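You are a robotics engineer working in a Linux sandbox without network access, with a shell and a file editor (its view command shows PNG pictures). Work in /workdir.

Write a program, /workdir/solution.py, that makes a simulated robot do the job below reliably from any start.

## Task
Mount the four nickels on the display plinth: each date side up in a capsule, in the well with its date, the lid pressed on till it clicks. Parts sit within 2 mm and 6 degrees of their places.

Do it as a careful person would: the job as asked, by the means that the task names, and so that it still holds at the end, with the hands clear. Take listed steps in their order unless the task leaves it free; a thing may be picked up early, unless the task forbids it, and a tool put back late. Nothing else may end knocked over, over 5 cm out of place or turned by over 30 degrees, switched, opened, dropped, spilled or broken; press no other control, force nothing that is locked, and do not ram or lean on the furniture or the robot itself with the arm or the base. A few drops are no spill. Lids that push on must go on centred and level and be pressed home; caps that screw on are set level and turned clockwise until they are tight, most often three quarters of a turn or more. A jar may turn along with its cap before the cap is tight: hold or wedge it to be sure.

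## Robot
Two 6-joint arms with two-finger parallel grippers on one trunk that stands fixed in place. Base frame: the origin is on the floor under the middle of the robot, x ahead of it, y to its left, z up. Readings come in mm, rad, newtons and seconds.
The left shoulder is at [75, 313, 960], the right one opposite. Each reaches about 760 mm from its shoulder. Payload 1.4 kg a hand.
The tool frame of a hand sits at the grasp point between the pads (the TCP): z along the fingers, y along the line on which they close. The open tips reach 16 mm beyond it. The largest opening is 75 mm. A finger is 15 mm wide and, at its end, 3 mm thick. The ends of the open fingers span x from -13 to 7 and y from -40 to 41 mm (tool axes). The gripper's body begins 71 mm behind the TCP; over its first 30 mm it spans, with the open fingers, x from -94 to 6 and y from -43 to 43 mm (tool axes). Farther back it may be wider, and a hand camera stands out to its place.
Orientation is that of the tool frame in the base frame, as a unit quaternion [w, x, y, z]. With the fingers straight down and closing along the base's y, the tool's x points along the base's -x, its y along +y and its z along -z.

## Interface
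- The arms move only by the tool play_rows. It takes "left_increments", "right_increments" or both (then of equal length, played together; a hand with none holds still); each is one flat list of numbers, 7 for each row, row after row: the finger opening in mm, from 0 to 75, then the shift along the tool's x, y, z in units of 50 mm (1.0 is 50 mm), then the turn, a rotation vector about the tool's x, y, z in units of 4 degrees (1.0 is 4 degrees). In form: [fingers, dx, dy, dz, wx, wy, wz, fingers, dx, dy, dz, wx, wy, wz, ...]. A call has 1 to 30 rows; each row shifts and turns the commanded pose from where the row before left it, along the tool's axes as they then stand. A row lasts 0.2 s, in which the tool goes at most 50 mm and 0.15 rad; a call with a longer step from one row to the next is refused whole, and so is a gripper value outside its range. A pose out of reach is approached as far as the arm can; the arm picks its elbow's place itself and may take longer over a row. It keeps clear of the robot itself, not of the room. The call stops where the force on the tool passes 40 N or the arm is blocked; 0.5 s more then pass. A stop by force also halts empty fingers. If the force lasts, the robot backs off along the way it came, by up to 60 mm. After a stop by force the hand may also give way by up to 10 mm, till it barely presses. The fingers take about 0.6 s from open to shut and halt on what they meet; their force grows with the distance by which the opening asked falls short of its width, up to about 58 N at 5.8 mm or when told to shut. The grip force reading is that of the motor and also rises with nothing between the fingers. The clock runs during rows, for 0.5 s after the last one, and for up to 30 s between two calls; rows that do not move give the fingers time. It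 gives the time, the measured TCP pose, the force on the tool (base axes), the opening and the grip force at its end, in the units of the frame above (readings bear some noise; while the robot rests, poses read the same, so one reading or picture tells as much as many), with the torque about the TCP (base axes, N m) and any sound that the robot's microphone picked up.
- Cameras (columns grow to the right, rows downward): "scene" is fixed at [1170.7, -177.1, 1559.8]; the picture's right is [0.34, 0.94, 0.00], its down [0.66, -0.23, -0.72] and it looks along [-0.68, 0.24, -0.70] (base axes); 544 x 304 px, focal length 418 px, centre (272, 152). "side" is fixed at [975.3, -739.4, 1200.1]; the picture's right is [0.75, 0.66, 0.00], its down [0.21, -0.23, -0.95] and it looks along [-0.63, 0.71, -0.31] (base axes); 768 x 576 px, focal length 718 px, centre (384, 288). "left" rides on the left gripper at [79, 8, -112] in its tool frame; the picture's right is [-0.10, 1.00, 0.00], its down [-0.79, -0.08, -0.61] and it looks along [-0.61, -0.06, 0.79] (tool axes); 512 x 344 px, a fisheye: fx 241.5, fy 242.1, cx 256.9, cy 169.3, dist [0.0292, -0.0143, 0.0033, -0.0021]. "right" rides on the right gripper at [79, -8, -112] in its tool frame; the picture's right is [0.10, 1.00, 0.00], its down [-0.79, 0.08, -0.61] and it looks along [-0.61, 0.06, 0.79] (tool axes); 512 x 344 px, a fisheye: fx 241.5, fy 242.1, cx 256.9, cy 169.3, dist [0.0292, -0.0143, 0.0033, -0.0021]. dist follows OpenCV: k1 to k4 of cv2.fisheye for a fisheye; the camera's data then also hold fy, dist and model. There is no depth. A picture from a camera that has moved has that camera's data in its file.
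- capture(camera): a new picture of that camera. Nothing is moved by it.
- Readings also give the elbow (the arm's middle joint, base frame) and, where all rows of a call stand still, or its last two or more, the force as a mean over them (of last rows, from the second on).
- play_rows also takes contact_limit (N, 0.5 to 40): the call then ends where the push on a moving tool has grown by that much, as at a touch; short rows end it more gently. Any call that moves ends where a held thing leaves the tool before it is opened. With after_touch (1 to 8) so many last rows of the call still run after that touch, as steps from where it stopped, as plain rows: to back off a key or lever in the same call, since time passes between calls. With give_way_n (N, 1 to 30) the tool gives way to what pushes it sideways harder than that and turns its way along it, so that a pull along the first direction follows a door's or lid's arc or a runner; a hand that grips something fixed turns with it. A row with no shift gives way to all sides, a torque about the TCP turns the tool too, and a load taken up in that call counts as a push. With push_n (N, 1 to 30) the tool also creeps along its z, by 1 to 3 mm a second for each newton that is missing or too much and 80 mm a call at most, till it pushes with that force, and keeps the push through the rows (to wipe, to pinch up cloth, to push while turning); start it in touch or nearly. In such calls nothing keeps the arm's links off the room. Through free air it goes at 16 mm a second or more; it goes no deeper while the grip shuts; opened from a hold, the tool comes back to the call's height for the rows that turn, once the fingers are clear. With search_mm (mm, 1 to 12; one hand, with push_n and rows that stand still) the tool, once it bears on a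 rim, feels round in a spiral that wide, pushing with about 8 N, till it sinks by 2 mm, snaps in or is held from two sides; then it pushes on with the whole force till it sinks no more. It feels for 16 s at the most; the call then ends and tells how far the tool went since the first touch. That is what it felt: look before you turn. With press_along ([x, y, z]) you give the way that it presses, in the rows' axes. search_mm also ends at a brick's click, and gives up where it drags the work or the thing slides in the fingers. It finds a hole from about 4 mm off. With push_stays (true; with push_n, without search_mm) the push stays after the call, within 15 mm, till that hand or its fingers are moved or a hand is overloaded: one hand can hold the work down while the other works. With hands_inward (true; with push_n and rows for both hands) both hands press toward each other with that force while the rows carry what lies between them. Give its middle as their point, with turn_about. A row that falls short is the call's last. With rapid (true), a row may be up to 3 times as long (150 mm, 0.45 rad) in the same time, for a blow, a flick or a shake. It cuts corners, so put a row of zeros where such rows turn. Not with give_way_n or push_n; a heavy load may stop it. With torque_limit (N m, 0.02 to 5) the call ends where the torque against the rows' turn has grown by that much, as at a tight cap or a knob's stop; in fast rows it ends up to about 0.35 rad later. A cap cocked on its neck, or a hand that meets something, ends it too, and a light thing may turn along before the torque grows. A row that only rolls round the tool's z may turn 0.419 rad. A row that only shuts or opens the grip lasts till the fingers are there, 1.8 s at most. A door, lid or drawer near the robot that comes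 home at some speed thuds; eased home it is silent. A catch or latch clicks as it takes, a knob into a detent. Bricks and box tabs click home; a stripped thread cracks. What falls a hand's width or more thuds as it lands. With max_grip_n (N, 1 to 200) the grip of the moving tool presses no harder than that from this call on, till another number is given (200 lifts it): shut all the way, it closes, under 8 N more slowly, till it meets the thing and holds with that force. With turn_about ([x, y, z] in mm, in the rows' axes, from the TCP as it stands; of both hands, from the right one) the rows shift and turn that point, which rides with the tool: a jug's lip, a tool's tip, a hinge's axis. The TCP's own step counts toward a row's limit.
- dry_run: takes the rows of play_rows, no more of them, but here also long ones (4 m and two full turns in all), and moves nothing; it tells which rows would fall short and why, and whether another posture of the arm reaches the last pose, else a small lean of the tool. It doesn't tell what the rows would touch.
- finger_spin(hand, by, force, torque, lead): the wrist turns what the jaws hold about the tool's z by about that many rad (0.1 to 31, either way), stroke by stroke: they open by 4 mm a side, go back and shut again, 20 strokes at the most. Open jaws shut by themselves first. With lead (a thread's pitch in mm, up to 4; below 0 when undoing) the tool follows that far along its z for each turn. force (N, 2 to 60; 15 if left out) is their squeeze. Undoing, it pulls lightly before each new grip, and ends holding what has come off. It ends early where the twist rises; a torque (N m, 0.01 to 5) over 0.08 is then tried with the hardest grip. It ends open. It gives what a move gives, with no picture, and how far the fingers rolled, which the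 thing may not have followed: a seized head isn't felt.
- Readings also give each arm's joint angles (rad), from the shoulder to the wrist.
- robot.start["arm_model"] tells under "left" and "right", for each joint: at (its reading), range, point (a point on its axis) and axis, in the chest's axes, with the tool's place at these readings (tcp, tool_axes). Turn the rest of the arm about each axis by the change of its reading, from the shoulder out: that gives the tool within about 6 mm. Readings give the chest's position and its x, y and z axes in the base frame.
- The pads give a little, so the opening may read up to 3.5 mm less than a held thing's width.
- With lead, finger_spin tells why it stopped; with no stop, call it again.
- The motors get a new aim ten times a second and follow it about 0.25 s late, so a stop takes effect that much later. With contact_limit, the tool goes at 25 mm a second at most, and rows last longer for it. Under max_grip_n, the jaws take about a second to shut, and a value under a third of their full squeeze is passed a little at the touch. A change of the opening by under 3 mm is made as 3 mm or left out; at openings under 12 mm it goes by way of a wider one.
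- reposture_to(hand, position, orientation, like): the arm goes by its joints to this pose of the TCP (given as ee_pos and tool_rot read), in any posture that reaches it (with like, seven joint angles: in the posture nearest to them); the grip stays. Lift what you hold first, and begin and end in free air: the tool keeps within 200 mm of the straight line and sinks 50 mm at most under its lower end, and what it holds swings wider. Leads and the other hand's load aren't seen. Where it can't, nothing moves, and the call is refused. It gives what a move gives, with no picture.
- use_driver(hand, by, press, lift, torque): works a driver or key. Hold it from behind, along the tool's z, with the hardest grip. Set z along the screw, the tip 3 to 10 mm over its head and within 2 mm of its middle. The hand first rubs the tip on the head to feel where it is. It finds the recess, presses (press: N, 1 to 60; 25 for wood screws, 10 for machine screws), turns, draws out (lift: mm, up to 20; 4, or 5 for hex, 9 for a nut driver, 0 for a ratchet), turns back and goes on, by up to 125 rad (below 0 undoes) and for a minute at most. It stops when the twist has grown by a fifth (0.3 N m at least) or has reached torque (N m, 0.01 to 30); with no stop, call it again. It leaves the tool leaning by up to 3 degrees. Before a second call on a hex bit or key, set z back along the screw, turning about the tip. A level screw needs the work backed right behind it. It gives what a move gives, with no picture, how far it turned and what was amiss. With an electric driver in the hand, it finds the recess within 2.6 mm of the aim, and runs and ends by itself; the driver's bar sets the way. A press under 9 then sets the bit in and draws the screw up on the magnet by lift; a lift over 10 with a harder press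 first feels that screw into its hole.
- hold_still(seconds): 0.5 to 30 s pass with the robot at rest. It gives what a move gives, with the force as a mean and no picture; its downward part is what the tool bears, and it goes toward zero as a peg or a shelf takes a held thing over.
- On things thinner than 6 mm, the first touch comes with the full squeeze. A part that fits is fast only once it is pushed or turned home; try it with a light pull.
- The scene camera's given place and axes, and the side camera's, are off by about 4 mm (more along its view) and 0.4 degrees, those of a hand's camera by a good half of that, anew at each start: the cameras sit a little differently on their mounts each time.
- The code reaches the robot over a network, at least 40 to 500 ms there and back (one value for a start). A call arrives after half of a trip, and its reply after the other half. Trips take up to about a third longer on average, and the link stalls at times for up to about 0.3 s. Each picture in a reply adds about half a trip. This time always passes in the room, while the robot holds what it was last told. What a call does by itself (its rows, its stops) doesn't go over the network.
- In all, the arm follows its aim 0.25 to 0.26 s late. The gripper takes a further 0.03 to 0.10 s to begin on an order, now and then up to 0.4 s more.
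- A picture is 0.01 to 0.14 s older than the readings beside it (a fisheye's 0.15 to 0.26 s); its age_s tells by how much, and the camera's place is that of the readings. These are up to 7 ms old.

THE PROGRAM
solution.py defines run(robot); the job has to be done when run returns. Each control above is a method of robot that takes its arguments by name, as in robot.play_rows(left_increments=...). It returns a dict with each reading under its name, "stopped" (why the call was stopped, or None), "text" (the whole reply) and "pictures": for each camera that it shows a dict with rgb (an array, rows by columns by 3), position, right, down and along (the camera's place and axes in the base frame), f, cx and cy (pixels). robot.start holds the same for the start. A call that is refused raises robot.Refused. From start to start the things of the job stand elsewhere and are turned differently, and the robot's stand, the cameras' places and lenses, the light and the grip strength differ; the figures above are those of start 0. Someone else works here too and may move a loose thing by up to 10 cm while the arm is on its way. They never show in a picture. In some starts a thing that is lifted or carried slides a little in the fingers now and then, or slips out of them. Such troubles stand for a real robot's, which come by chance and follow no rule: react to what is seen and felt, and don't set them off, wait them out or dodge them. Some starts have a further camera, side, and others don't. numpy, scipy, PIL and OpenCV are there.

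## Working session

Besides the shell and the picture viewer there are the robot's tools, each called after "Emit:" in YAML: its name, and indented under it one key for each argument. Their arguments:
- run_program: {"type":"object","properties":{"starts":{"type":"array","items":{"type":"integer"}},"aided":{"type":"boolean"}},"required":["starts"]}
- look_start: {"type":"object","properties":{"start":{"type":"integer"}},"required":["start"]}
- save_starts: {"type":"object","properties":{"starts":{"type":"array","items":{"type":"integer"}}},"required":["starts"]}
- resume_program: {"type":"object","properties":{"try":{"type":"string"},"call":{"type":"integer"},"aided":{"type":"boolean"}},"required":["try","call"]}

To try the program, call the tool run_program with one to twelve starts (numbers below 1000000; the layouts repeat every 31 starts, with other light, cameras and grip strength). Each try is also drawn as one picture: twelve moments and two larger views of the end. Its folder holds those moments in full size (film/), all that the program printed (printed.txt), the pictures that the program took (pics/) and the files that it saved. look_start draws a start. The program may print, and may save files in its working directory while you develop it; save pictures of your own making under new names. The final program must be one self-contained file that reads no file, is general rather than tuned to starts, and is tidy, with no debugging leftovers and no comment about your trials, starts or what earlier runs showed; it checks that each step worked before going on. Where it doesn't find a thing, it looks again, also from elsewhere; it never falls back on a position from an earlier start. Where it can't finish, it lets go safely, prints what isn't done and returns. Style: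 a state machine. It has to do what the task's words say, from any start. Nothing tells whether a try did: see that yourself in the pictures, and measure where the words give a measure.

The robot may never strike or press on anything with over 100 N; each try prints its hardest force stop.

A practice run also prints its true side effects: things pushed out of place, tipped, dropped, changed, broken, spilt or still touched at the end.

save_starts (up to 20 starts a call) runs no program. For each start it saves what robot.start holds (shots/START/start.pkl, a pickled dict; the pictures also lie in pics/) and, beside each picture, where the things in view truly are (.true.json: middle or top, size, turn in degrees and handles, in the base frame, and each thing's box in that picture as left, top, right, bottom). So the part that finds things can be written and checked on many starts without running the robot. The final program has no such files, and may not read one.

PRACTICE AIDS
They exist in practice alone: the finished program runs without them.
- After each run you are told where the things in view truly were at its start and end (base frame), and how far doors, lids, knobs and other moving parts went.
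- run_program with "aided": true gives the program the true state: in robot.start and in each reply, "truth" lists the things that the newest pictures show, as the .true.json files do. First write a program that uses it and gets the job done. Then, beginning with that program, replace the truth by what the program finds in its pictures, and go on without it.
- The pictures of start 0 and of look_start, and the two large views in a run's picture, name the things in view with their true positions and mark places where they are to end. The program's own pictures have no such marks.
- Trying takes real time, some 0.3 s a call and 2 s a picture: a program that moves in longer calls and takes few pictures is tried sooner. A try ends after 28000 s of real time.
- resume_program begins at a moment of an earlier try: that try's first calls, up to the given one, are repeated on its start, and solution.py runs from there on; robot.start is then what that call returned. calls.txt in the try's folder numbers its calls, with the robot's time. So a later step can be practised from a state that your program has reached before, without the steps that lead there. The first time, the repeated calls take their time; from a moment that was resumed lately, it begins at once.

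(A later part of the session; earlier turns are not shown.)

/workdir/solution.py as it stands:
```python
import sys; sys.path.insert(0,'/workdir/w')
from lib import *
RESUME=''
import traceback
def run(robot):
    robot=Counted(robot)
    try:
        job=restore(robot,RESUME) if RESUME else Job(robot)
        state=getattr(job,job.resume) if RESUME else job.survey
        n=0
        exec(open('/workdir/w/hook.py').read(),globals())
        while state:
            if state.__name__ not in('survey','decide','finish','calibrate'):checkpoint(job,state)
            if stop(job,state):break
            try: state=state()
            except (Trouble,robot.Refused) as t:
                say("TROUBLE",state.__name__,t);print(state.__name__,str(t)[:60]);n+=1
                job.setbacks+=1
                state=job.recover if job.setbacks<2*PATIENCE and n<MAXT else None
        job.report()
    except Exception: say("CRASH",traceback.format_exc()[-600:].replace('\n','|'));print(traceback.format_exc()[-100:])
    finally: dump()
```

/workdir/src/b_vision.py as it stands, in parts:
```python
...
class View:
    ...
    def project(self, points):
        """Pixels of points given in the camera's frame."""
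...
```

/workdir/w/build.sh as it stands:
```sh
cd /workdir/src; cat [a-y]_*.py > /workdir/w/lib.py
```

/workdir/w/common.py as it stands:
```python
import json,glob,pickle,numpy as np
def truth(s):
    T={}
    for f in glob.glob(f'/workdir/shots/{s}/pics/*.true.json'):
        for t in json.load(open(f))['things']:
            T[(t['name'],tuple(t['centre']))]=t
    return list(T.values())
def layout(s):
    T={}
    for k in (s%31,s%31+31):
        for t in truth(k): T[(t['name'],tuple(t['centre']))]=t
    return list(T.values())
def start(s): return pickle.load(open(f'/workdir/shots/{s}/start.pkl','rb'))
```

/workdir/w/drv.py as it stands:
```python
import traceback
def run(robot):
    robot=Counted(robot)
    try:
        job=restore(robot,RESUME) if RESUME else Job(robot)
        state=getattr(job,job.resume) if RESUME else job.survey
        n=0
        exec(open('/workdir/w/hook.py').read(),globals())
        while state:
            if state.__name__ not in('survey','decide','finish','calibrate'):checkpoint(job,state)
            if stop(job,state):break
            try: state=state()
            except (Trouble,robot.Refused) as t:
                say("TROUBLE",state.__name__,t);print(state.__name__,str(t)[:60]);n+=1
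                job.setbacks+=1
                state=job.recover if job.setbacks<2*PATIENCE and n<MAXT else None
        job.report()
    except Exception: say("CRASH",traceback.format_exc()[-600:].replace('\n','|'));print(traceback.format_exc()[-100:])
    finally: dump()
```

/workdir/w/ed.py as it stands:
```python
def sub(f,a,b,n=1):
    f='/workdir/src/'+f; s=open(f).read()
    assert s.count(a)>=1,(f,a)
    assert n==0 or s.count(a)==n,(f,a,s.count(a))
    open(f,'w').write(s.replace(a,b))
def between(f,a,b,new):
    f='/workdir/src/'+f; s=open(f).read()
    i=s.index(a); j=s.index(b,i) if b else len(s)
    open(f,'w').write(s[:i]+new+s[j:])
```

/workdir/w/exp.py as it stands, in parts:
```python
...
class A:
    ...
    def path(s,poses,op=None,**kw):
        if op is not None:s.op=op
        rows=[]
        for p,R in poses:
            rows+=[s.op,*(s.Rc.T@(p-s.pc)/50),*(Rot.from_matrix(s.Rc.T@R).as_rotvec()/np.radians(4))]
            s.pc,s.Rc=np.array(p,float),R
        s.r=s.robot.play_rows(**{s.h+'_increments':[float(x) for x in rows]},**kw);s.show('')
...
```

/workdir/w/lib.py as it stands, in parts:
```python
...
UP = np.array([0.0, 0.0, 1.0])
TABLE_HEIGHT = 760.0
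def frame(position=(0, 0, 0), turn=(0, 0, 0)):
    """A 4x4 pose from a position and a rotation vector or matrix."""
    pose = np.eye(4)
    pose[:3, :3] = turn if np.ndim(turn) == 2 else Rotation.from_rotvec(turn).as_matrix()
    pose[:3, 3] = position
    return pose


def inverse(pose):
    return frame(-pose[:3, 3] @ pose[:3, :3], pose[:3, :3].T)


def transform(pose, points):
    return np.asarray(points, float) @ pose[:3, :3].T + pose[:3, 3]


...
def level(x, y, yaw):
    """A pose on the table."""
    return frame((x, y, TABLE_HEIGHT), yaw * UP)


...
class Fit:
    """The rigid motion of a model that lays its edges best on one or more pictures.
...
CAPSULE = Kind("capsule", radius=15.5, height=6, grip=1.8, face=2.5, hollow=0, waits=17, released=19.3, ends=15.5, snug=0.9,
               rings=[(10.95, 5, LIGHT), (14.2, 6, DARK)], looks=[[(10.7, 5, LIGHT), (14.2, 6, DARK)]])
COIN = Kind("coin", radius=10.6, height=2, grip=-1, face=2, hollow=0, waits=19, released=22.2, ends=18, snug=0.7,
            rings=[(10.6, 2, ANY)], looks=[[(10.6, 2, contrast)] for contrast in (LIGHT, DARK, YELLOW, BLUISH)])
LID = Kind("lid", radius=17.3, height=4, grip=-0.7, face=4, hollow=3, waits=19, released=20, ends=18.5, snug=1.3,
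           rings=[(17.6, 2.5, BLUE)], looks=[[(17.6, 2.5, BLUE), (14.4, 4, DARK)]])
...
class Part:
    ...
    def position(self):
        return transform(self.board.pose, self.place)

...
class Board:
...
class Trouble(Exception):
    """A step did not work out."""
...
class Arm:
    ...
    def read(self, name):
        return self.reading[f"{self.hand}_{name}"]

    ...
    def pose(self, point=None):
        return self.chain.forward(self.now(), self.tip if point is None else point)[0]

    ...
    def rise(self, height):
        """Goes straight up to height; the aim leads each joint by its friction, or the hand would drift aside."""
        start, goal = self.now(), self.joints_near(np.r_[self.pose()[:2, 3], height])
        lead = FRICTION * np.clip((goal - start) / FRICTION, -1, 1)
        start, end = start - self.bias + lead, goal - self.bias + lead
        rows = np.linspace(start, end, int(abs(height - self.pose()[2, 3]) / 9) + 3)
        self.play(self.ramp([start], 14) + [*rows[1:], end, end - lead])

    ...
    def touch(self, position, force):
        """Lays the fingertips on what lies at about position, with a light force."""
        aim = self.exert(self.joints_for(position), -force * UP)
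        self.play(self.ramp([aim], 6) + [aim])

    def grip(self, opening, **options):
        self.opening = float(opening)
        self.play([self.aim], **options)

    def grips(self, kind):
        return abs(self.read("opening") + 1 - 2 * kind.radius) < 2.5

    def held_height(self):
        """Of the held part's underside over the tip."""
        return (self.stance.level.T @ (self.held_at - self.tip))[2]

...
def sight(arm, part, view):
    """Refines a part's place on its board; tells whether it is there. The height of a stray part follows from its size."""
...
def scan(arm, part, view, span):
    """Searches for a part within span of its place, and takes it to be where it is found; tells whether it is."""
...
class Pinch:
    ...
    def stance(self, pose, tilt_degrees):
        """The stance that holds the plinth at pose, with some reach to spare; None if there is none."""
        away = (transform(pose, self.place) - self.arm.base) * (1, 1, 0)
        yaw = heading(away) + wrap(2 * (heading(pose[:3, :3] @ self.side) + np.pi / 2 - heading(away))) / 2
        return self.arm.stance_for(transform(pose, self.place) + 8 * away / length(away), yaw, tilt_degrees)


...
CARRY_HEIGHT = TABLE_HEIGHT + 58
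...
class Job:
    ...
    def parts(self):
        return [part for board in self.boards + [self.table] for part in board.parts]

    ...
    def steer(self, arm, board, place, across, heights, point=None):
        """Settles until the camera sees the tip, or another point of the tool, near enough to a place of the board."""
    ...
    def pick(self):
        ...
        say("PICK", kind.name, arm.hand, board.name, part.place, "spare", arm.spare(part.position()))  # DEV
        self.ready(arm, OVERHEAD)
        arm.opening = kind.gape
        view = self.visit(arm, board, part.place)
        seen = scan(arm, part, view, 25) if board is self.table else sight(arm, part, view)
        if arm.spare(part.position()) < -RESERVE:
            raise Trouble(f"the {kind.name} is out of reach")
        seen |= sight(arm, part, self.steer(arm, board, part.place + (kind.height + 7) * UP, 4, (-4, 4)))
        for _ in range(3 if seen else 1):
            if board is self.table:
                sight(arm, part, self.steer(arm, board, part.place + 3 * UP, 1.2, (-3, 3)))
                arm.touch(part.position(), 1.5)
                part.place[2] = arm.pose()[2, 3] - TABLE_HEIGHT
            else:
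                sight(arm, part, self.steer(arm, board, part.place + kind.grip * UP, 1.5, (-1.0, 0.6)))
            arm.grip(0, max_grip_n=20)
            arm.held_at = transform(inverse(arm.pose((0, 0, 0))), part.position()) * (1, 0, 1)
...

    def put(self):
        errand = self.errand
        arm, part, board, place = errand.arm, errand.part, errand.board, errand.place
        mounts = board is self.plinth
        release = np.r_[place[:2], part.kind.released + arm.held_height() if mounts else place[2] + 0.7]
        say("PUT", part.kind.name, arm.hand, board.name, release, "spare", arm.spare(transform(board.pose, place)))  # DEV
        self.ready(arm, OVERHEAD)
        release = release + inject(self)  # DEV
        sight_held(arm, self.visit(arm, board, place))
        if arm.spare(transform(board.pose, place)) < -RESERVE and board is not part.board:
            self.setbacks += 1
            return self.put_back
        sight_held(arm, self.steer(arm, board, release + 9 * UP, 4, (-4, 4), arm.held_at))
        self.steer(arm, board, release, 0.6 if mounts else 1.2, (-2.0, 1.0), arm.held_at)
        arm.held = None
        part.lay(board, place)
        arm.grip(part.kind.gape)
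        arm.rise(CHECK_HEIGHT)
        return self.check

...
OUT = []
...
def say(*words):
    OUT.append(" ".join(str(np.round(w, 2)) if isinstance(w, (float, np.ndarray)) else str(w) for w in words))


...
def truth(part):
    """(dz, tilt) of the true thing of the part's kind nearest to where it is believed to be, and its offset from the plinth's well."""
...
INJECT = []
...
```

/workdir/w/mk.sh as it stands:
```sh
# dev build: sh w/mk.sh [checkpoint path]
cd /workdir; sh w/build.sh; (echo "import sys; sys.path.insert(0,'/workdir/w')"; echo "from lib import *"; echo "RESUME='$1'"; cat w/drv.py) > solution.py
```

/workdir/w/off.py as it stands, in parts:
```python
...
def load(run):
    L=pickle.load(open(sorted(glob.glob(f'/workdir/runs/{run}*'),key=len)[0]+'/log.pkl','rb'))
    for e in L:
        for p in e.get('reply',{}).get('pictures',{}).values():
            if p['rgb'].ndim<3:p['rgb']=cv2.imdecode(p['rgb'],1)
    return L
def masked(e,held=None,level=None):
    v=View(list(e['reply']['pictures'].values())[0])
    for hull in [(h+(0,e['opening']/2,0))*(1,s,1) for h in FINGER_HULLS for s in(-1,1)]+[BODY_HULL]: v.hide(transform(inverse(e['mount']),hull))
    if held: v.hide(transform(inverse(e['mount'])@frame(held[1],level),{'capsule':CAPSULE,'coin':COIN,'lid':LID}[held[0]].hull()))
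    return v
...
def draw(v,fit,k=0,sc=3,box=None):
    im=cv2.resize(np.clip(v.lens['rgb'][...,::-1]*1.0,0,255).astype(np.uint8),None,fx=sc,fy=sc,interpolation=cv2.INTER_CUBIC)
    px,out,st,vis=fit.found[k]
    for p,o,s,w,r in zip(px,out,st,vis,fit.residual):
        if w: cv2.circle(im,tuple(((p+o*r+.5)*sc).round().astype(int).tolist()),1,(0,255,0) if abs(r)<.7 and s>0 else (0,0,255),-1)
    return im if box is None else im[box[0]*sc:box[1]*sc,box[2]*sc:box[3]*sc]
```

```bash
cd /workdir/w && python - <<'E'
from ed import *
between('h_job.py','        for _ in range(3 if seen else 1):','    def put(','''        for again in (True, True, False) if seen and board is not self.table else (False,):
            if board is self.table:
                sight(arm, part, self.steer(arm, board, part.place + 3 * UP, 1.2, (-3, 3)))
                arm.touch(part.position(), 1.5)
                part.place[2] = arm.pose()[2, 3] - TABLE_HEIGHT
            else:
                sight(arm, part, self.steer(arm, board, part.place + kind.grip * UP, 1.5, (-1.0, 0.6)))
            arm.grip(0, max_grip_n=20)
            arm.held_at = transform(inverse(arm.pose((0, 0, 0))), part.position()) * (1, 0, 1)
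            say("HELD", arm.stance.level.T @ (arm.held_at - arm.tip), arm.read("opening"), truth(part))  # DEV
            if arm.grips(kind) and not (again and arm.held_height() + kind.grip > 2):
                arm.held, arm.clicked = part, False
                board.parts.remove(part)
                arm.rise(CARRY_HEIGHT)
                return self.put
            arm.grip(kind.gape)
        board.parts.remove(part)
        self.errand.missed_at = part.position()
        raise Trouble(f"the {kind.name} is not gripped")

''')
E
cat > hook.py <<'E'
import os
MAXT=14
def stop(job,state): return sum(w.closed for w in job.wells)>=3
rng=np.random.default_rng(int(abs(sum(job.arms[0].reading['left_ee_pos']))*10))
for k in range(30):
    a=rng.uniform(0,6.28);r=rng.uniform(1.5,5)
    if rng.random()<.65: INJECT.append((r*np.cos(a),r*np.sin(a)))
    else: INJECT.extend([('drop',rng.choice([.3,.5,.7,1.]),8*r*np.cos(a),8*r*np.sin(a)),None])
say(os.getcwd())
E
sh mk.sh; python - <<'E'
# offline: scan for parts in logged pictures, pretending that their places are unknown
from off import *
import time
L=load('028_start138');job=pickle.load(open('/workdir/runs/028_start138/job100.pkl','rb'))
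class A:
    def __init__(s,e):s.e=e
    def camera(s):return s.e['tool']@s.e['mount']
import lib
lib.trace=lambda *a:None
n=0
for i,e in enumerate(L):
    if e['kind']=='picture':p=e
    if e['kind']=='sight' and e['tool'][2,3]>815:
        kind={'capsule':CAPSULE,'coin':COIN,'lid':LID}[e['part']];true=transform(e['pose'],e['place'])
        s=Part(kind,job.table if hasattr(job,'table') else Board('table'),(*true[:2]+(15,-9),8));s.board.pose=level(0,0,0)
        t=time.time();ok=scan(A(e),s,masked(p),25);print(e['part'],ok,s.position()-true,OUT[-1],round(time.time()-t,1))
E
```

```text
capsule True [-0.29  0.02 -1.78]   scan 0.58 [530.15 195.74   8.  ] 0.0
coin True [-0.7   0.04 -4.32]   scan 0.55 [444.81  62.75   8.  ] 0.0
capsule True [-0.34 -0.01 -1.77]   scan 0.57 [539.46 248.66   8.  ] 0.0
coin True [-0.28 -0.33 -3.32]   scan 0.4 [420.32 210.63   8.  ] 0.0
lid True [-0.11 -0.01 -0.34]   scan 0.31 [ 487.09 -147.42    8.  ] 0.0
lid True [ 0.04 -0.03 -0.25]   scan 0.37 [ 515.58 -100.52    8.  ] 0.0
capsule True [-0.34 -0.02 -2.04]   scan 0.55 [584.12 179.79   8.  ] 0.0
capsule True [ 0.49 -0.26 -3.02]   scan 0.43 [439.03  55.29   8.  ] 0.0
coin True [  0.89  -0.31 -10.98]   scan 0.27 [425.08 155.76   8.  ] 0.0
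lid True [ 0.03 -0.16  0.06]   scan 0.36 [ 542.96 -176.74    8.  ] 0.0
capsule True [-0.26 -0.09 -1.74]   scan 0.52 [595.28 235.7    8.  ] 0.0
coin True [-1.14  0.07 -7.62]   scan 0.35 [432.62 106.6    8.  ] 0.0
lid True [ 0.03 -0.1   0.1 ]   scan 0.34 [ 567.2  -126.48    8.  ] 0.0
```

```bash
cd /workdir/w && python - <<'E'
from off import *
T=[]
for run in ('028_start138','028_start146'):
  L=load(run)
  for i,e in enumerate(L):
    if e['kind']=='picture':p=e
    if e['kind']=='sight' and e['part']=='coin' and e['place'][2]==19 and (e['tool'][2,3]>795):
        v=masked(p);tc=inverse(e['tool']@e['mount'])@e['pose']@frame(e['place'])
        f=Fit([(v,COIN.edges,tc)],[3,3,8,.1,.1,1e-5],(5,3,2,2));g=Fit([(v,COIN.edges,tc)],[3,3,1e-3,1e-5,1e-5,1e-5],(5,3,2,2))
        print(round(e['tool'][2,3]),f.count,round(f.share,2),f.state[[0,1,2,3,4,8]],g.count,g.state[[0,1,8]])
        c=v.project(tc[:3,3]).round().astype(int)
        T.append(draw(v,f,sc=4,box=(c[1]-26,c[1]+26,c[0]-26,c[0]+26)))
T=T[:16]
cv2.imwrite('m.png',np.vstack([np.hstack(T[i:i+8]) for i in (0,8)]))
E
```

```text
830 45 1.0 [-0.16 -0.19 -1.35  0.01  0.02 -0.01] 44 [-0.06 -0.02 -0.09]
832 39 0.91 [ 0.24  0.32  1.71 -0.   -0.01  0.02] 37 [0.29 0.13 0.05]
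840 36 0.75 [ 0.2   0.47 -5.35 -0.01  0.01 -0.06] 25 [ 0.09  0.16 -0.06]
807 41 0.85 [ 0.01  0.15 -0.87 -0.01  0.01 -0.01] 39 [-0.12  0.13 -0.04]
830 41 0.85 [-0.02 -0.67 -3.6   0.02  0.   -0.04] 37 [ 0.22 -0.46 -0.09]
827 31 1.0 [ 0.1   0.05  0.28 -0.01 -0.    0.  ] 31 [0.09 0.03 0.01]
834 32 0.84 [ 0.33  0.01 -0.56 -0.   -0.   -0.01] 33 [ 0.28  0.11 -0.01]
831 28 0.67 [-0.7  -0.73  1.34 -0.   -0.01  0.01] 33 [-0.68 -0.83  0.02]
832 35 0.73 [ 0.28 -1.03 -2.04  0.01 -0.   -0.02] 34 [ 0.09 -0.82 -0.03]Traceback (most recent call last):
  File "<stdin>", line 14, in <module>
    return _nx.concatenate(arrs, 0, dtype=dtype, casting=casting)
           ~~~~~~~~~~~~~~~^^^^^^^^^^^^^^^^^^^^^^^^^^^^^^^^^^^^^^^
ValueError: all the input array dimensions except for the concatenation axis must match exactly, but along dimension 1, the array at index 0 has size 1664 and the array at index 1 has size 208
```

View /workdir/w/m.png

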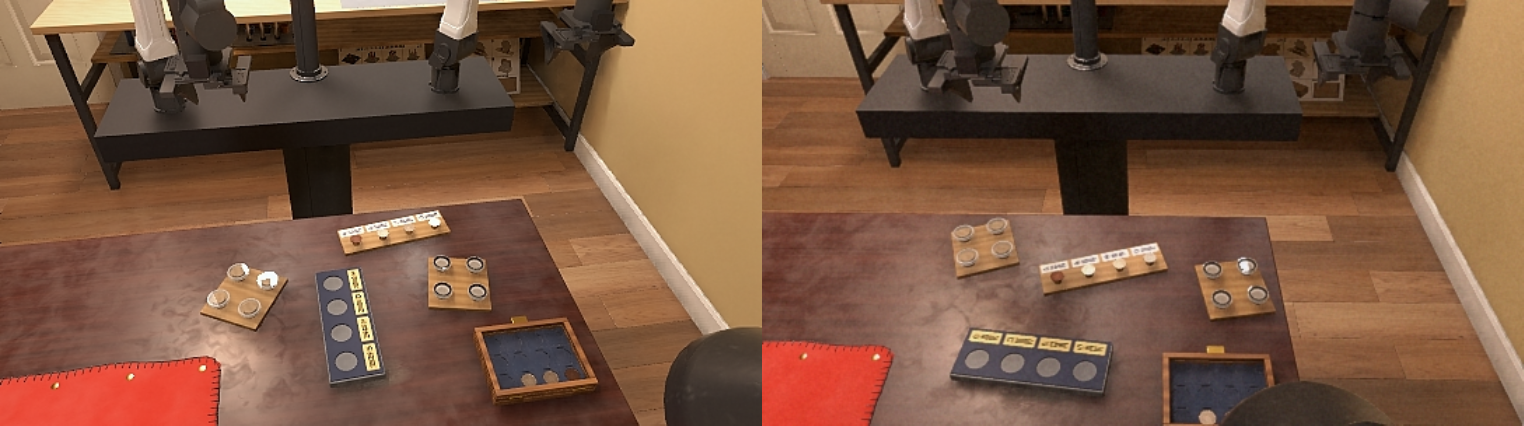

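Emit:
run_program:
  starts: [32,47,55,60]
  aided: true

```text
start 32: the program ran to its end; ended at 0 s after 0 calls; force stops 0; side effects: none; picture: runs/029_start32/film.png
truly, at the start (base frame, mm): display plinth middle [489.0, -5.0, 769.0], turned -90.0 degrees; coin capsule middle [351.0, 230.0, 780.0], turned -107.0 degrees; old nickel middle [334.0, 20.0, 780.0], turned -104.0 degrees; coin capsule middle [334.0, 176.0, 780.0], turned -107.0 degrees; dark war nickel middle [362.0, -76.0, 780.0], turned -79.0 degrees; coin capsule middle [408.0, 212.0, 780.0], turned -107.0 degrees; shiny nickel middle [321.0, 68.0, 780.0], turned -54.0 degrees; coin capsule middle [391.0, 158.0, 780.0], turned -107.0 degrees; modern nickel middle [348.0, -28.0, 780.0], turned -29.0 degrees; capsule lid middle [359.0, -171.0, 781.0], turned -101.0 degrees; capsule lid middle [348.0, -226.0, 781.0], turned -101.0 degrees; capsule lid middle [418.0, -182.0, 781.0], turned -101.0 degrees; capsule lid middle [407.0, -237.0, 781.0], turned -101.0 degrees; lid board middle [383.0, -204.0, 771.0], turned -101.0 degrees; capsule board middle [371.0, 194.0, 768.0], turned -107.0 degrees; find board middle [330.0, -7.0, 769.0], turned -74.0 degrees
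truly, at the end (base frame, mm): display plinth middle [489.0, -5.0, 769.0], turned -90.0 degrees; coin capsule middle [351.0, 230.0, 780.0], turned -107.0 degrees; old nickel middle [334.0, 20.0, 780.0], turned -104.0 degrees; coin capsule middle [334.0, 176.0, 780.0], turned -107.0 degrees; dark war nickel middle [362.0, -76.0, 780.0], turned -79.0 degrees; coin capsule middle [408.0, 212.0, 780.0], turned -107.0 degrees; shiny nickel middle [321.0, 68.0, 780.0], turned -54.0 degrees; coin capsule middle [391.0, 158.0, 780.0], turned -107.0 degrees; modern nickel middle [348.0, -28.0, 780.0], turned -29.0 degrees; capsule lid middle [359.0, -171.0, 781.0], turned -101.0 degrees; capsule lid middle [348.0, -226.0, 781.0], turned -101.0 degrees; capsule lid middle [418.0, -182.0, 781.0], turned -101.0 degrees; capsule lid middle [407.0, -237.0, 781.0], turned -101.0 degrees; lid board middle [383.0, -204.0, 771.0], turned -101.0 degrees; capsule board middle [371.0, 194.0, 768.0], turned -107.0 degrees; find board middle [330.0, -7.0, 769.0], turned -74.0 degrees
^
  File "<string>", line 4, in <module>
NameError: name 'job' is not defined. Did you mean: 'Job'?

start 47: the program ran to its end; ended at 0 s after 0 calls; force stops 0; side effects: none; picture: runs/029_start47/film.png
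truly, at the start (base frame, mm): display plinth middle [473.0, 94.0, 769.0], turned -100.0 degrees; coin capsule middle [326.0, 342.0, 780.0], turned -91.0 degrees; old nickel middle [325.0, 130.0, 780.0], turned -119.0 degrees; coin capsule middle [325.0, 286.0, 780.0], turned -91.0 degrees; dark war nickel middle [327.0, 30.0, 780.0], turned -94.0 degrees; coin capsule middle [386.0, 341.0, 780.0], turned -91.0 degrees; shiny nickel middle [324.0, 180.0, 780.0], turned -69.0 degrees; coin capsule middle [385.0, 285.0, 780.0], turned -91.0 degrees; modern nickel middle [326.0, 80.0, 780.0], turned -44.0 degrees; capsule lid middle [418.0, -103.0, 781.0], turned -92.0 degrees; capsule lid middle [417.0, -159.0, 781.0], turned -92.0 degrees; capsule lid middle [478.0, -104.0, 781.0], turned -92.0 degrees; capsule lid middle [477.0, -160.0, 781.0], turned -92.0 degrees; find board middle [313.0, 105.0, 769.0], turned -89.0 degrees; lid board middle [448.0, -132.0, 771.0], turned -92.0 degrees; capsule board middle [356.0, 314.0, 768.0], turned -91.0 degrees
truly, at the end (base frame, mm): display plinth middle [473.0, 94.0, 769.0], turned -100.0 degrees; coin capsule middle [326.0, 342.0, 780.0], turned -91.0 degrees; old nickel middle [325.0, 130.0, 780.0], turned -119.0 degrees; coin capsule middle [325.0, 286.0, 780.0], turned -91.0 degrees; dark war nickel middle [327.0, 30.0, 780.0], turned -94.0 degrees; coin capsule middle [386.0, 341.0, 780.0], turned -91.0 degrees; shiny nickel middle [324.0, 180.0, 780.0], turned -69.0 degrees; coin capsule middle [385.0, 285.0, 780.0], turned -91.0 degrees; modern nickel middle [326.0, 80.0, 780.0], turned -44.0 degrees; capsule lid middle [418.0, -103.0, 781.0], turned -92.0 degrees; capsule lid middle [417.0, -159.0,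 781.0], turned -92.0 degrees; capsule lid middle [478.0, -104.0, 781.0], turned -92.0 degrees; capsule lid middle [477.0, -160.0, 781.0], turned -92.0 degrees; find board middle [313.0, 105.0, 769.0], turned -89.0 degrees; lid board middle [448.0, -132.0, 771.0], turned -92.0 degrees; capsule board middle [356.0, 314.0, 768.0], turned -91.0 degrees
^
  File "<string>", line 4, in <module>
NameError: name 'job' is not defined. Did you mean: 'Job'?

start 55: the program ran to its end; ended at 0 s after 0 calls; force stops 0; side effects: none; picture: runs/029_start55/film.png
truly, at the start (base frame, mm): display plinth middle [535.0, 114.0, 769.0], turned -85.0 degrees; coin capsule middle [399.0, 348.0, 780.0], turned -114.0 degrees; old nickel middle [405.0, 139.0, 780.0], turned -119.0 degrees; coin capsule middle [376.0, 297.0, 780.0], turned -114.0 degrees; dark war nickel middle [407.0, 39.0, 780.0], turned -94.0 degrees; coin capsule middle [453.0, 323.0, 780.0], turned -114.0 degrees; shiny nickel middle [404.0, 189.0, 780.0], turned -69.0 degrees; coin capsule middle [430.0, 272.0, 780.0], turned -114.0 degrees; modern nickel middle [406.0, 89.0, 780.0], turned -44.0 degrees; capsule lid middle [389.0, -40.0, 781.0], turned -102.0 degrees; capsule lid middle [378.0, -95.0, 781.0], turned -102.0 degrees; capsule lid middle [448.0, -52.0, 781.0], turned -102.0 degrees; capsule lid middle [437.0, -107.0, 781.0], turned -102.0 degrees; capsule board middle [414.0, 310.0, 768.0], turned -114.0 degrees; find board middle [393.0, 114.0, 769.0], turned -89.0 degrees; lid board middle [413.0, -74.0, 771.0], turned -102.0 degrees
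truly, at the end (base frame, mm): display plinth middle [535.0, 114.0, 769.0], turned -85.0 degrees; coin capsule middle [399.0, 348.0, 780.0], turned -114.0 degrees; old nickel middle [405.0, 139.0, 780.0], turned -119.0 degrees; coin capsule middle [376.0, 297.0, 780.0], turned -114.0 degrees; dark war nickel middle [407.0, 39.0, 780.0], turned -94.0 degrees; coin capsule middle [453.0, 323.0, 780.0], turned -114.0 degrees; shiny nickel middle [404.0, 189.0, 780.0], turned -69.0 degrees; coin capsule middle [430.0, 272.0, 780.0], turned -114.0 degrees; modern nickel middle [406.0, 89.0, 780.0], turned -44.0 degrees; capsule lid middle [389.0, -40.0, 781.0], turned -102.0 degrees; capsule lid middle [378.0, -95.0, 781.0], turned -102.0 degrees; capsule lid middle [448.0, -52.0, 781.0], turned -102.0 degrees; capsule lid middle [437.0, -107.0, 781.0], turned -102.0 degrees; capsule board middle [414.0, 310.0, 768.0], turned -114.0 degrees; find board middle [393.0, 114.0, 769.0], turned -89.0 degrees; lid board middle [413.0, -74.0, 771.0], turned -102.0 degrees
^
  File "<string>", line 4, in <module>
NameError: name 'job' is not defined. Did you mean: 'Job'?

start 60: the program ran to its end; ended at 0 s after 0 calls; force stops 0; side effects: none; picture: runs/029_start60/film.png
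truly, at the start (base frame, mm): display plinth middle [526.0, 9.0, 769.0], turned -109.0 degrees; coin capsule middle [418.0, 254.0, 780.0], turned -93.0 degrees; old nickel middle [414.0, 34.0, 780.0], turned -119.0 degrees; coin capsule middle [415.0, 198.0, 780.0], turned -93.0 degrees; dark war nickel middle [417.0, -66.0, 780.0], turned -94.0 degrees; coin capsule middle [478.0, 250.0, 780.0], turned -93.0 degrees; shiny nickel middle [413.0, 84.0, 780.0], turned -69.0 degrees; coin capsule middle [475.0, 194.0, 780.0], turned -93.0 degrees; modern nickel middle [415.0, -16.0, 780.0], turned -44.0 degrees; capsule lid middle [465.0, -186.0, 781.0], turned -82.0 degrees; capsule lid middle [473.0, -242.0, 781.0], turned -82.0 degrees; capsule lid middle [524.0, -178.0, 781.0], turned -82.0 degrees; capsule lid middle [533.0, -233.0, 781.0], turned -82.0 degrees; find board middle [403.0, 9.0, 769.0], turned -89.0 degrees; lid board middle [499.0, -210.0, 771.0], turned -82.0 degrees; capsule board middle [447.0, 224.0, 768.0], turned -93.0 degrees
truly, at the end (base frame, mm): display plinth middle [526.0, 9.0, 769.0], turned -109.0 degrees; coin capsule middle [418.0, 254.0, 780.0], turned -93.0 degrees; old nickel middle [414.0, 34.0, 780.0], turned -119.0 degrees; coin capsule middle [415.0, 198.0, 780.0], turned -93.0 degrees; dark war nickel middle [417.0, -66.0, 780.0], turned -94.0 degrees; coin capsule middle [478.0, 250.0, 780.0], turned -93.0 degrees; shiny nickel middle [413.0, 84.0, 780.0], turned -69.0 degrees; coin capsule middle [475.0, 194.0, 780.0], turned -93.0 degrees; modern nickel middle [415.0, -16.0, 780.0], turned -44.0 degrees; capsule lid middle [465.0, -186.0, 781.0], turned -82.0 degrees; capsule lid middle [473.0, -242.0, 781.0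], turned -82.0 degrees; capsule lid middle [524.0, -178.0, 781.0], turned -82.0 degrees; capsule lid middle [533.0, -233.0, 781.0], turned -82.0 degrees; find board middle [403.0, 9.0, 769.0], turned -89.0 degrees; lid board middle [499.0, -210.0, 771.0], turned -82.0 degrees; capsule board middle [447.0, 224.0, 768.0], turned -93.0 degrees
^
  File "<string>", line 4, in <module>
NameError: name 'job' is not defined. Did you mean: 'Job'?
```

```bash
cd /workdir/w && sed -i 's/        n=0$/        n=0;globals()["job"]=job/' drv.py && sh mk.sh && rm -rf ../runs/029* && cd /tmp && python - <<'E'
import sys;sys.path.insert(0,'/workdir/w');sys.path.insert(0,'/workdir')
from common import start
import solution
class R:
    start=start(1)
    class Refused(Exception):pass
    def play_rows(s,**k): raise SystemExit('first call ok')
solution.run(R())
E
python -m pyflakes --version
```

```text
first call ok
python3.13: No module named pyflakes
```

Emit:
run_program:
  starts: [32,47,55,60]
  aided: true

```text
start 32: the program ran to its end; ended at 1036 s after 534 calls; force stops 0; side effects: none; picture: runs/030_start32/film.png
truly, at the start (base frame, mm): display plinth middle [489.0, -5.0, 769.0], turned -90.0 degrees; coin capsule middle [351.0, 230.0, 780.0], turned -107.0 degrees; old nickel middle [334.0, 20.0, 780.0], turned -104.0 degrees; coin capsule middle [334.0, 176.0, 780.0], turned -107.0 degrees; dark war nickel middle [362.0, -76.0, 780.0], turned -79.0 degrees; coin capsule middle [408.0, 212.0, 780.0], turned -107.0 degrees; shiny nickel middle [321.0, 68.0, 780.0], turned -54.0 degrees; coin capsule middle [391.0, 158.0, 780.0], turned -107.0 degrees; modern nickel middle [348.0, -28.0, 780.0], turned -29.0 degrees; capsule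 lid middle [359.0, -171.0, 781.0], turned -101.0 degrees; capsule lid middle [348.0, -226.0, 781.0], turned -101.0 degrees; capsule lid middle [418.0, -182.0, 781.0], turned -101.0 degrees; capsule lid middle [407.0, -237.0, 781.0], turned -101.0 degrees; lid board middle [383.0, -204.0, 771.0], turned -101.0 degrees; capsule board middle [371.0, 194.0, 768.0], turned -107.0 degrees; find board middle [330.0, -7.0, 769.0], turned -74.0 degrees
truly, at the end (base frame, mm): display plinth middle [469.0, 65.0, 769.0], turned -96.0 degrees; coin capsule middle [483.0, 90.0, 778.0], turned -119.0 degrees; old nickel middle [488.0, 140.0, 779.0], turned -77.0 degrees; coin capsule middle [479.0, 40.0, 778.0], turned -147.0 degrees; dark war nickel middle [483.0, 90.0, 779.0], turned -58.0 degrees; coin capsule middle [488.0, 139.0, 778.0], turned -108.0 degrees; shiny nickel middle [560.0, 0.0, 761.0], turned -146.0 degrees; coin capsule middle [475.0, -7.0, 780.0], turned -129.0 degrees; modern nickel middle [480.0, 40.0, 779.0], turned -153.0 degrees; capsule lid middle [479.0, 40.0, 781.0], turned -73.0 degrees; capsule lid middle [475.0, -7.0, 782.0], turned -72.0 degrees; capsule lid middle [418.0, -181.0, 781.0], turned -90.0 degrees; capsule lid middle [483.0, 90.0, 781.0], turned -69.0 degrees; capsule board middle [371.0, 194.0, 768.0], turned -107.0 degrees; coin case lid middle [619.0, 185.0, 785.0], turned to -0.0 degrees (shut 0.0, open 105.0); coin case middle [620.0, 185.0, 770.0], turned -90.0 degrees
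truly, parts that move: coin case lid turns from 0 (shut) to 105 (open) degrees: -0 at the start, -0 to -0 on the way, -0 at the end; scale power button slides from 0 (shut) to 2 (open) mm: -0 at the start, -0 to -0 on the way, -0 at the end
put dropped for a test
put dropped for a test
put the hand does not settle
put dropped for a test
put dropped for a test
put dropped for a test
Not done: well 1 has no lid.

start 47: the program ran to its end; ended at 888 s after 417 calls; force stops 2, the hardest at 40 N; side effects: none; picture: runs/030_start47/film.png
truly, at the start (base frame, mm): display plinth middle [473.0, 94.0, 769.0], turned -100.0 degrees; coin capsule middle [326.0, 342.0, 780.0], turned -91.0 degrees; old nickel middle [325.0, 130.0, 780.0], turned -119.0 degrees; coin capsule middle [325.0, 286.0, 780.0], turned -91.0 degrees; dark war nickel middle [327.0, 30.0, 780.0], turned -94.0 degrees; coin capsule middle [386.0, 341.0, 780.0], turned -91.0 degrees; shiny nickel middle [324.0, 180.0, 780.0], turned -69.0 degrees; coin capsule middle [385.0, 285.0, 780.0], turned -91.0 degrees; modern nickel middle [326.0, 80.0, 780.0], turned -44.0 degrees; capsule lid middle [418.0, -103.0, 781.0], turned -92.0 degrees; capsule lid middle [417.0, -159.0, 781.0], turned -92.0 degrees; capsule lid middle [478.0, -104.0, 781.0], turned -92.0 degrees; capsule lid middle [477.0, -160.0, 781.0], turned -92.0 degrees; find board middle [313.0, 105.0, 769.0], turned -89.0 degrees; lid board middle [448.0, -132.0, 771.0], turned -92.0 degrees; capsule board middle [356.0, 314.0, 768.0], turned -91.0 degrees
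truly, at the end (base frame, mm): display plinth middle [476.0, 93.0, 769.0], turned -99.0 degrees; coin capsule middle [483.0, 66.0, 778.0], turned -120.0 degrees; old nickel middle [326.0, 131.0, 780.0], turned -119.0 degrees; coin capsule middle [477.0, 16.0, 778.0], turned -115.0 degrees; dark war nickel middle [327.0, 31.0, 780.0], turned -94.0 degrees; coin capsule middle [383.0, 346.0, 780.0], turned -90.0 degrees; shiny nickel middle [483.0, 66.0, 779.0], turned -64.0 degrees; coin capsule middle [383.0, 290.0, 780.0], turned -90.0 degrees; modern nickel middle [476.0, 16.0, 779.0], turned -49.0 degrees; capsule lid middle [470.0, -27.0, 770.0], turned -86.0 degrees; capsule lid middle [417.0, -159.0, 781.0], turned -92.0 degrees; capsule lid middle [478.0, -104.0, 781.0], turned -92.0 degrees; capsule lid middle [477.0, -160.0, 781.0], turned -92.0 degrees; lid board middle [448.0, -132.0, 771.0], turned -92.0 degrees; find board middle [313.0, 105.0, 769.0], turned -89.0 degrees; scale power button middle [728.0, -2.0, 775.0], slid to -0.0 (shut 0.0, open 2.0)
truly, parts that move: coin case lid turns from 0 (shut) to 105 (open) degrees: -0 at the start, -0 to -0 on the way, -0 at the end; scale power button slides from 0 (shut) to 2 (open) mm: -0 at the start, -0 to -0 on the way, -0 at the end; scale tare button slides from 0 (shut) to 2 (open) mm: -0 at the start, -0 to -0 on the way, -0 at the end
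put dropped for a test
put dropped for a test
pick the hand does not settle
pick the table board is not seen steadily
pick the table board is not seen steadily
pick the table board is not seen steadily
pick the table board is not seen steadily
pick the table board is not seen steadily
pick the table board is not seen steadily
pick the hand does not settle
pick the hand does not settle
pick stopped in row 13 (left hand): the arm was blocked (hand on 
pick stopped in row 21 (left hand): the force on the tool passed 
pick stopped in row 16 (left hand): the force on the tool passed 
Not done: well 1 has no capsule.
Not done: well 2 has no capsule.
Not done: well 3 has no lid.
Not done: well 4 has no lid.

start 55: the program ran to its end; ended at 1298 s after 534 calls; force stops 0; side effects: none; picture: runs/030_start55/film.png
truly, at the start (base frame, mm): display plinth middle [535.0, 114.0, 769.0], turned -85.0 degrees; coin capsule middle [399.0, 348.0, 780.0], turned -114.0 degrees; old nickel middle [405.0, 139.0, 780.0], turned -119.0 degrees; coin capsule middle [376.0, 297.0, 780.0], turned -114.0 degrees; dark war nickel middle [407.0, 39.0, 780.0], turned -94.0 degrees; coin capsule middle [453.0, 323.0, 780.0], turned -114.0 degrees; shiny nickel middle [404.0, 189.0, 780.0], turned -69.0 degrees; coin capsule middle [430.0, 272.0, 780.0], turned -114.0 degrees; modern nickel middle [406.0, 89.0, 780.0], turned -44.0 degrees; capsule lid middle [389.0, -40.0, 781.0], turned -102.0 degrees; capsule lid middle [378.0, -95.0, 781.0], turned -102.0 degrees; capsule lid middle [448.0, -52.0, 781.0], turned -102.0 degrees; capsule lid middle [437.0, -107.0, 781.0], turned -102.0 degrees; capsule board middle [414.0, 310.0, 768.0], turned -114.0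 degrees; find board middle [393.0, 114.0, 769.0], turned -89.0 degrees; lid board middle [413.0, -74.0, 771.0], turned -102.0 degrees
truly, at the end (base frame, mm): display plinth middle [553.0, 108.0, 769.0], turned -81.0 degrees; coin capsule middle [569.0, 86.0, 778.0], turned -150.0 degrees; old nickel middle [406.0, 141.0, 780.0], turned -119.0 degrees; coin capsule middle [576.0, 37.0, 778.0], turned -142.0 degrees; dark war nickel middle [426.0, 33.0, 769.0], turned -82.0 degrees; coin capsule middle [453.0, 323.0, 780.0], turned -114.0 degrees; shiny nickel middle [569.0, 87.0, 779.0], turned -77.0 degrees; coin capsule middle [513.0, 230.0, 763.0], turned 136.0 degrees; modern nickel middle [576.0, 36.0, 779.0], turned -66.0 degrees; capsule lid middle [576.0, 37.0, 782.0], turned -53.0 degrees; capsule lid middle [569.0, 86.0, 781.0], turned -65.0 degrees; capsule lid middle [448.0, -52.0, 781.0], turned -102.0 degrees; capsule lid middle [437.0, -107.0, 781.0], turned -102.0 degrees; find board middle [396.0, 114.0, 769.0], turned -88.0 degrees; coin case lid middle [669.0, 285.0, 785.0], turned to -0.0 degrees (shut 0.0, open 105.0); coin case middle [670.0, 285.0, 770.0], turned -90.0 degrees
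truly, parts that move: coin case lid turns from 0 (shut) to 105 (open) degrees: -0 at the start, -0 to -0 on the way, -0 at the end; scale power button slides from 0 (shut) to 2 (open) mm: -0 at the start, -0 to -0 on the way, -0 at the end; scale tare button slides from 0 (shut) to 2 (open) mm: -0 at the start, -0 to -0 on the way, -0 at the end
put dropped for a test
pick the hand does not settle
pick the hand does not settle
put dropped for a test
check the lid does not sit in its place
put dropped for a test
put dropped for a test
seek the capsule is not found
seek the capsule is not found
seek the capsule is not found
seek the capsule is not found
seek the capsule is not found
seek the capsule is not found
seek the capsule is not found
Not done: well 1 has no capsule.
Not done: well 2 has no capsule.

start 60: the program ran to its end; ended at 1385 s after 589 calls; force stops 0; side effects: capsule lid is still touched; picture: runs/030_start60/film.png
truly, at the start (base frame, mm): display plinth middle [526.0, 9.0, 769.0], turned -109.0 degrees; coin capsule middle [418.0, 254.0, 780.0], turned -93.0 degrees; old nickel middle [414.0, 34.0, 780.0], turned -119.0 degrees; coin capsule middle [415.0, 198.0, 780.0], turned -93.0 degrees; dark war nickel middle [417.0, -66.0, 780.0], turned -94.0 degrees; coin capsule middle [478.0, 250.0, 780.0], turned -93.0 degrees; shiny nickel middle [413.0, 84.0, 780.0], turned -69.0 degrees; coin capsule middle [475.0, 194.0, 780.0], turned -93.0 degrees; modern nickel middle [415.0, -16.0, 780.0], turned -44.0 degrees; capsule lid middle [465.0, -186.0, 781.0], turned -82.0 degrees; capsule lid middle [473.0, -242.0, 781.0], turned -82.0 degrees; capsule lid middle [524.0, -178.0, 781.0], turned -82.0 degrees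; capsule lid middle [533.0, -233.0, 781.0], turned -82.0 degrees; find board middle [403.0, 9.0, 769.0], turned -89.0 degrees; lid board middle [499.0, -210.0, 771.0], turned -82.0 degrees; capsule board middle [447.0, 224.0, 768.0], turned -93.0 degrees
truly, at the end (base frame, mm): display plinth middle [526.0, 10.0, 769.0], turned -109.0 degrees; coin capsule middle [545.0, 29.0, 778.0], turned -102.0 degrees; old nickel middle [562.0, 77.0, 779.0], turned -102.0 degrees; coin capsule middle [562.0, 77.0, 778.0], turned -94.0 degrees; dark war nickel middle [544.0, 29.0, 779.0], turned -72.0 degrees; coin capsule middle [530.0, -17.0, 778.0], turned -118.0 degrees; shiny nickel middle [530.0, -18.0, 779.0], turned -69.0 degrees; coin capsule middle [475.0, 194.0, 780.0], turned -93.0 degrees; modern nickel middle [415.0, -16.0, 780.0], turned -44.0 degrees; capsule lid middle [467.0, -165.0, 781.0], turned -79.0 degrees; capsule lid middle [497.0, -11.0, 780.0], turned -153.0 degrees; capsule lid middle [577.0, -167.0, 762.0], turned -90.0 degrees; capsule lid middle [541.0, -204.0, 782.0], turned -96.0 degrees; lid board middle [516.0, -193.0, 774.0], turned -80.0 degrees; scale tare button middle [778.0, -158.0, 775.0], slid to -0.0 (shut 0.0, open 2.0); scale power button middle [778.0, -102.0, 775.0], slid to -0.0 (shut 0.0, open 2.0)
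truly, parts that move: scale tare button slides from 0 (shut) to 2 (open) mm: -0 at the start, -0 to -0 on the way, -0 at the end; coin case lid turns from 0 (shut) to 105 (open) degrees: -0 at the start, -0 to -0 on the way, -0 at the end; scale power button slides from 0 (shut) to 2 (open) mm: -0 at the start, -0 to -0 on the way, -0 at the end
put dropped for a test
put dropped for a test
pick the hand does not settle
pick the lid is not gripped
pick the lid is not gripped
pick the lid is not gripped
put the hand does not settle
put dropped for a test
put the hand does not settle
put dropped for a test
pick the hand does not settle
pick the hand does not settle
pick stopped in row 13 (right hand): the arm was blocked (hand on
pick stopped in row 24 (right hand): the arm was blocked (hand on
Not done: well 1 has no lid.
Not done: well 2 has no lid.
Not done: well 3 has no lid.
Not done: well 4 has no capsule.
```

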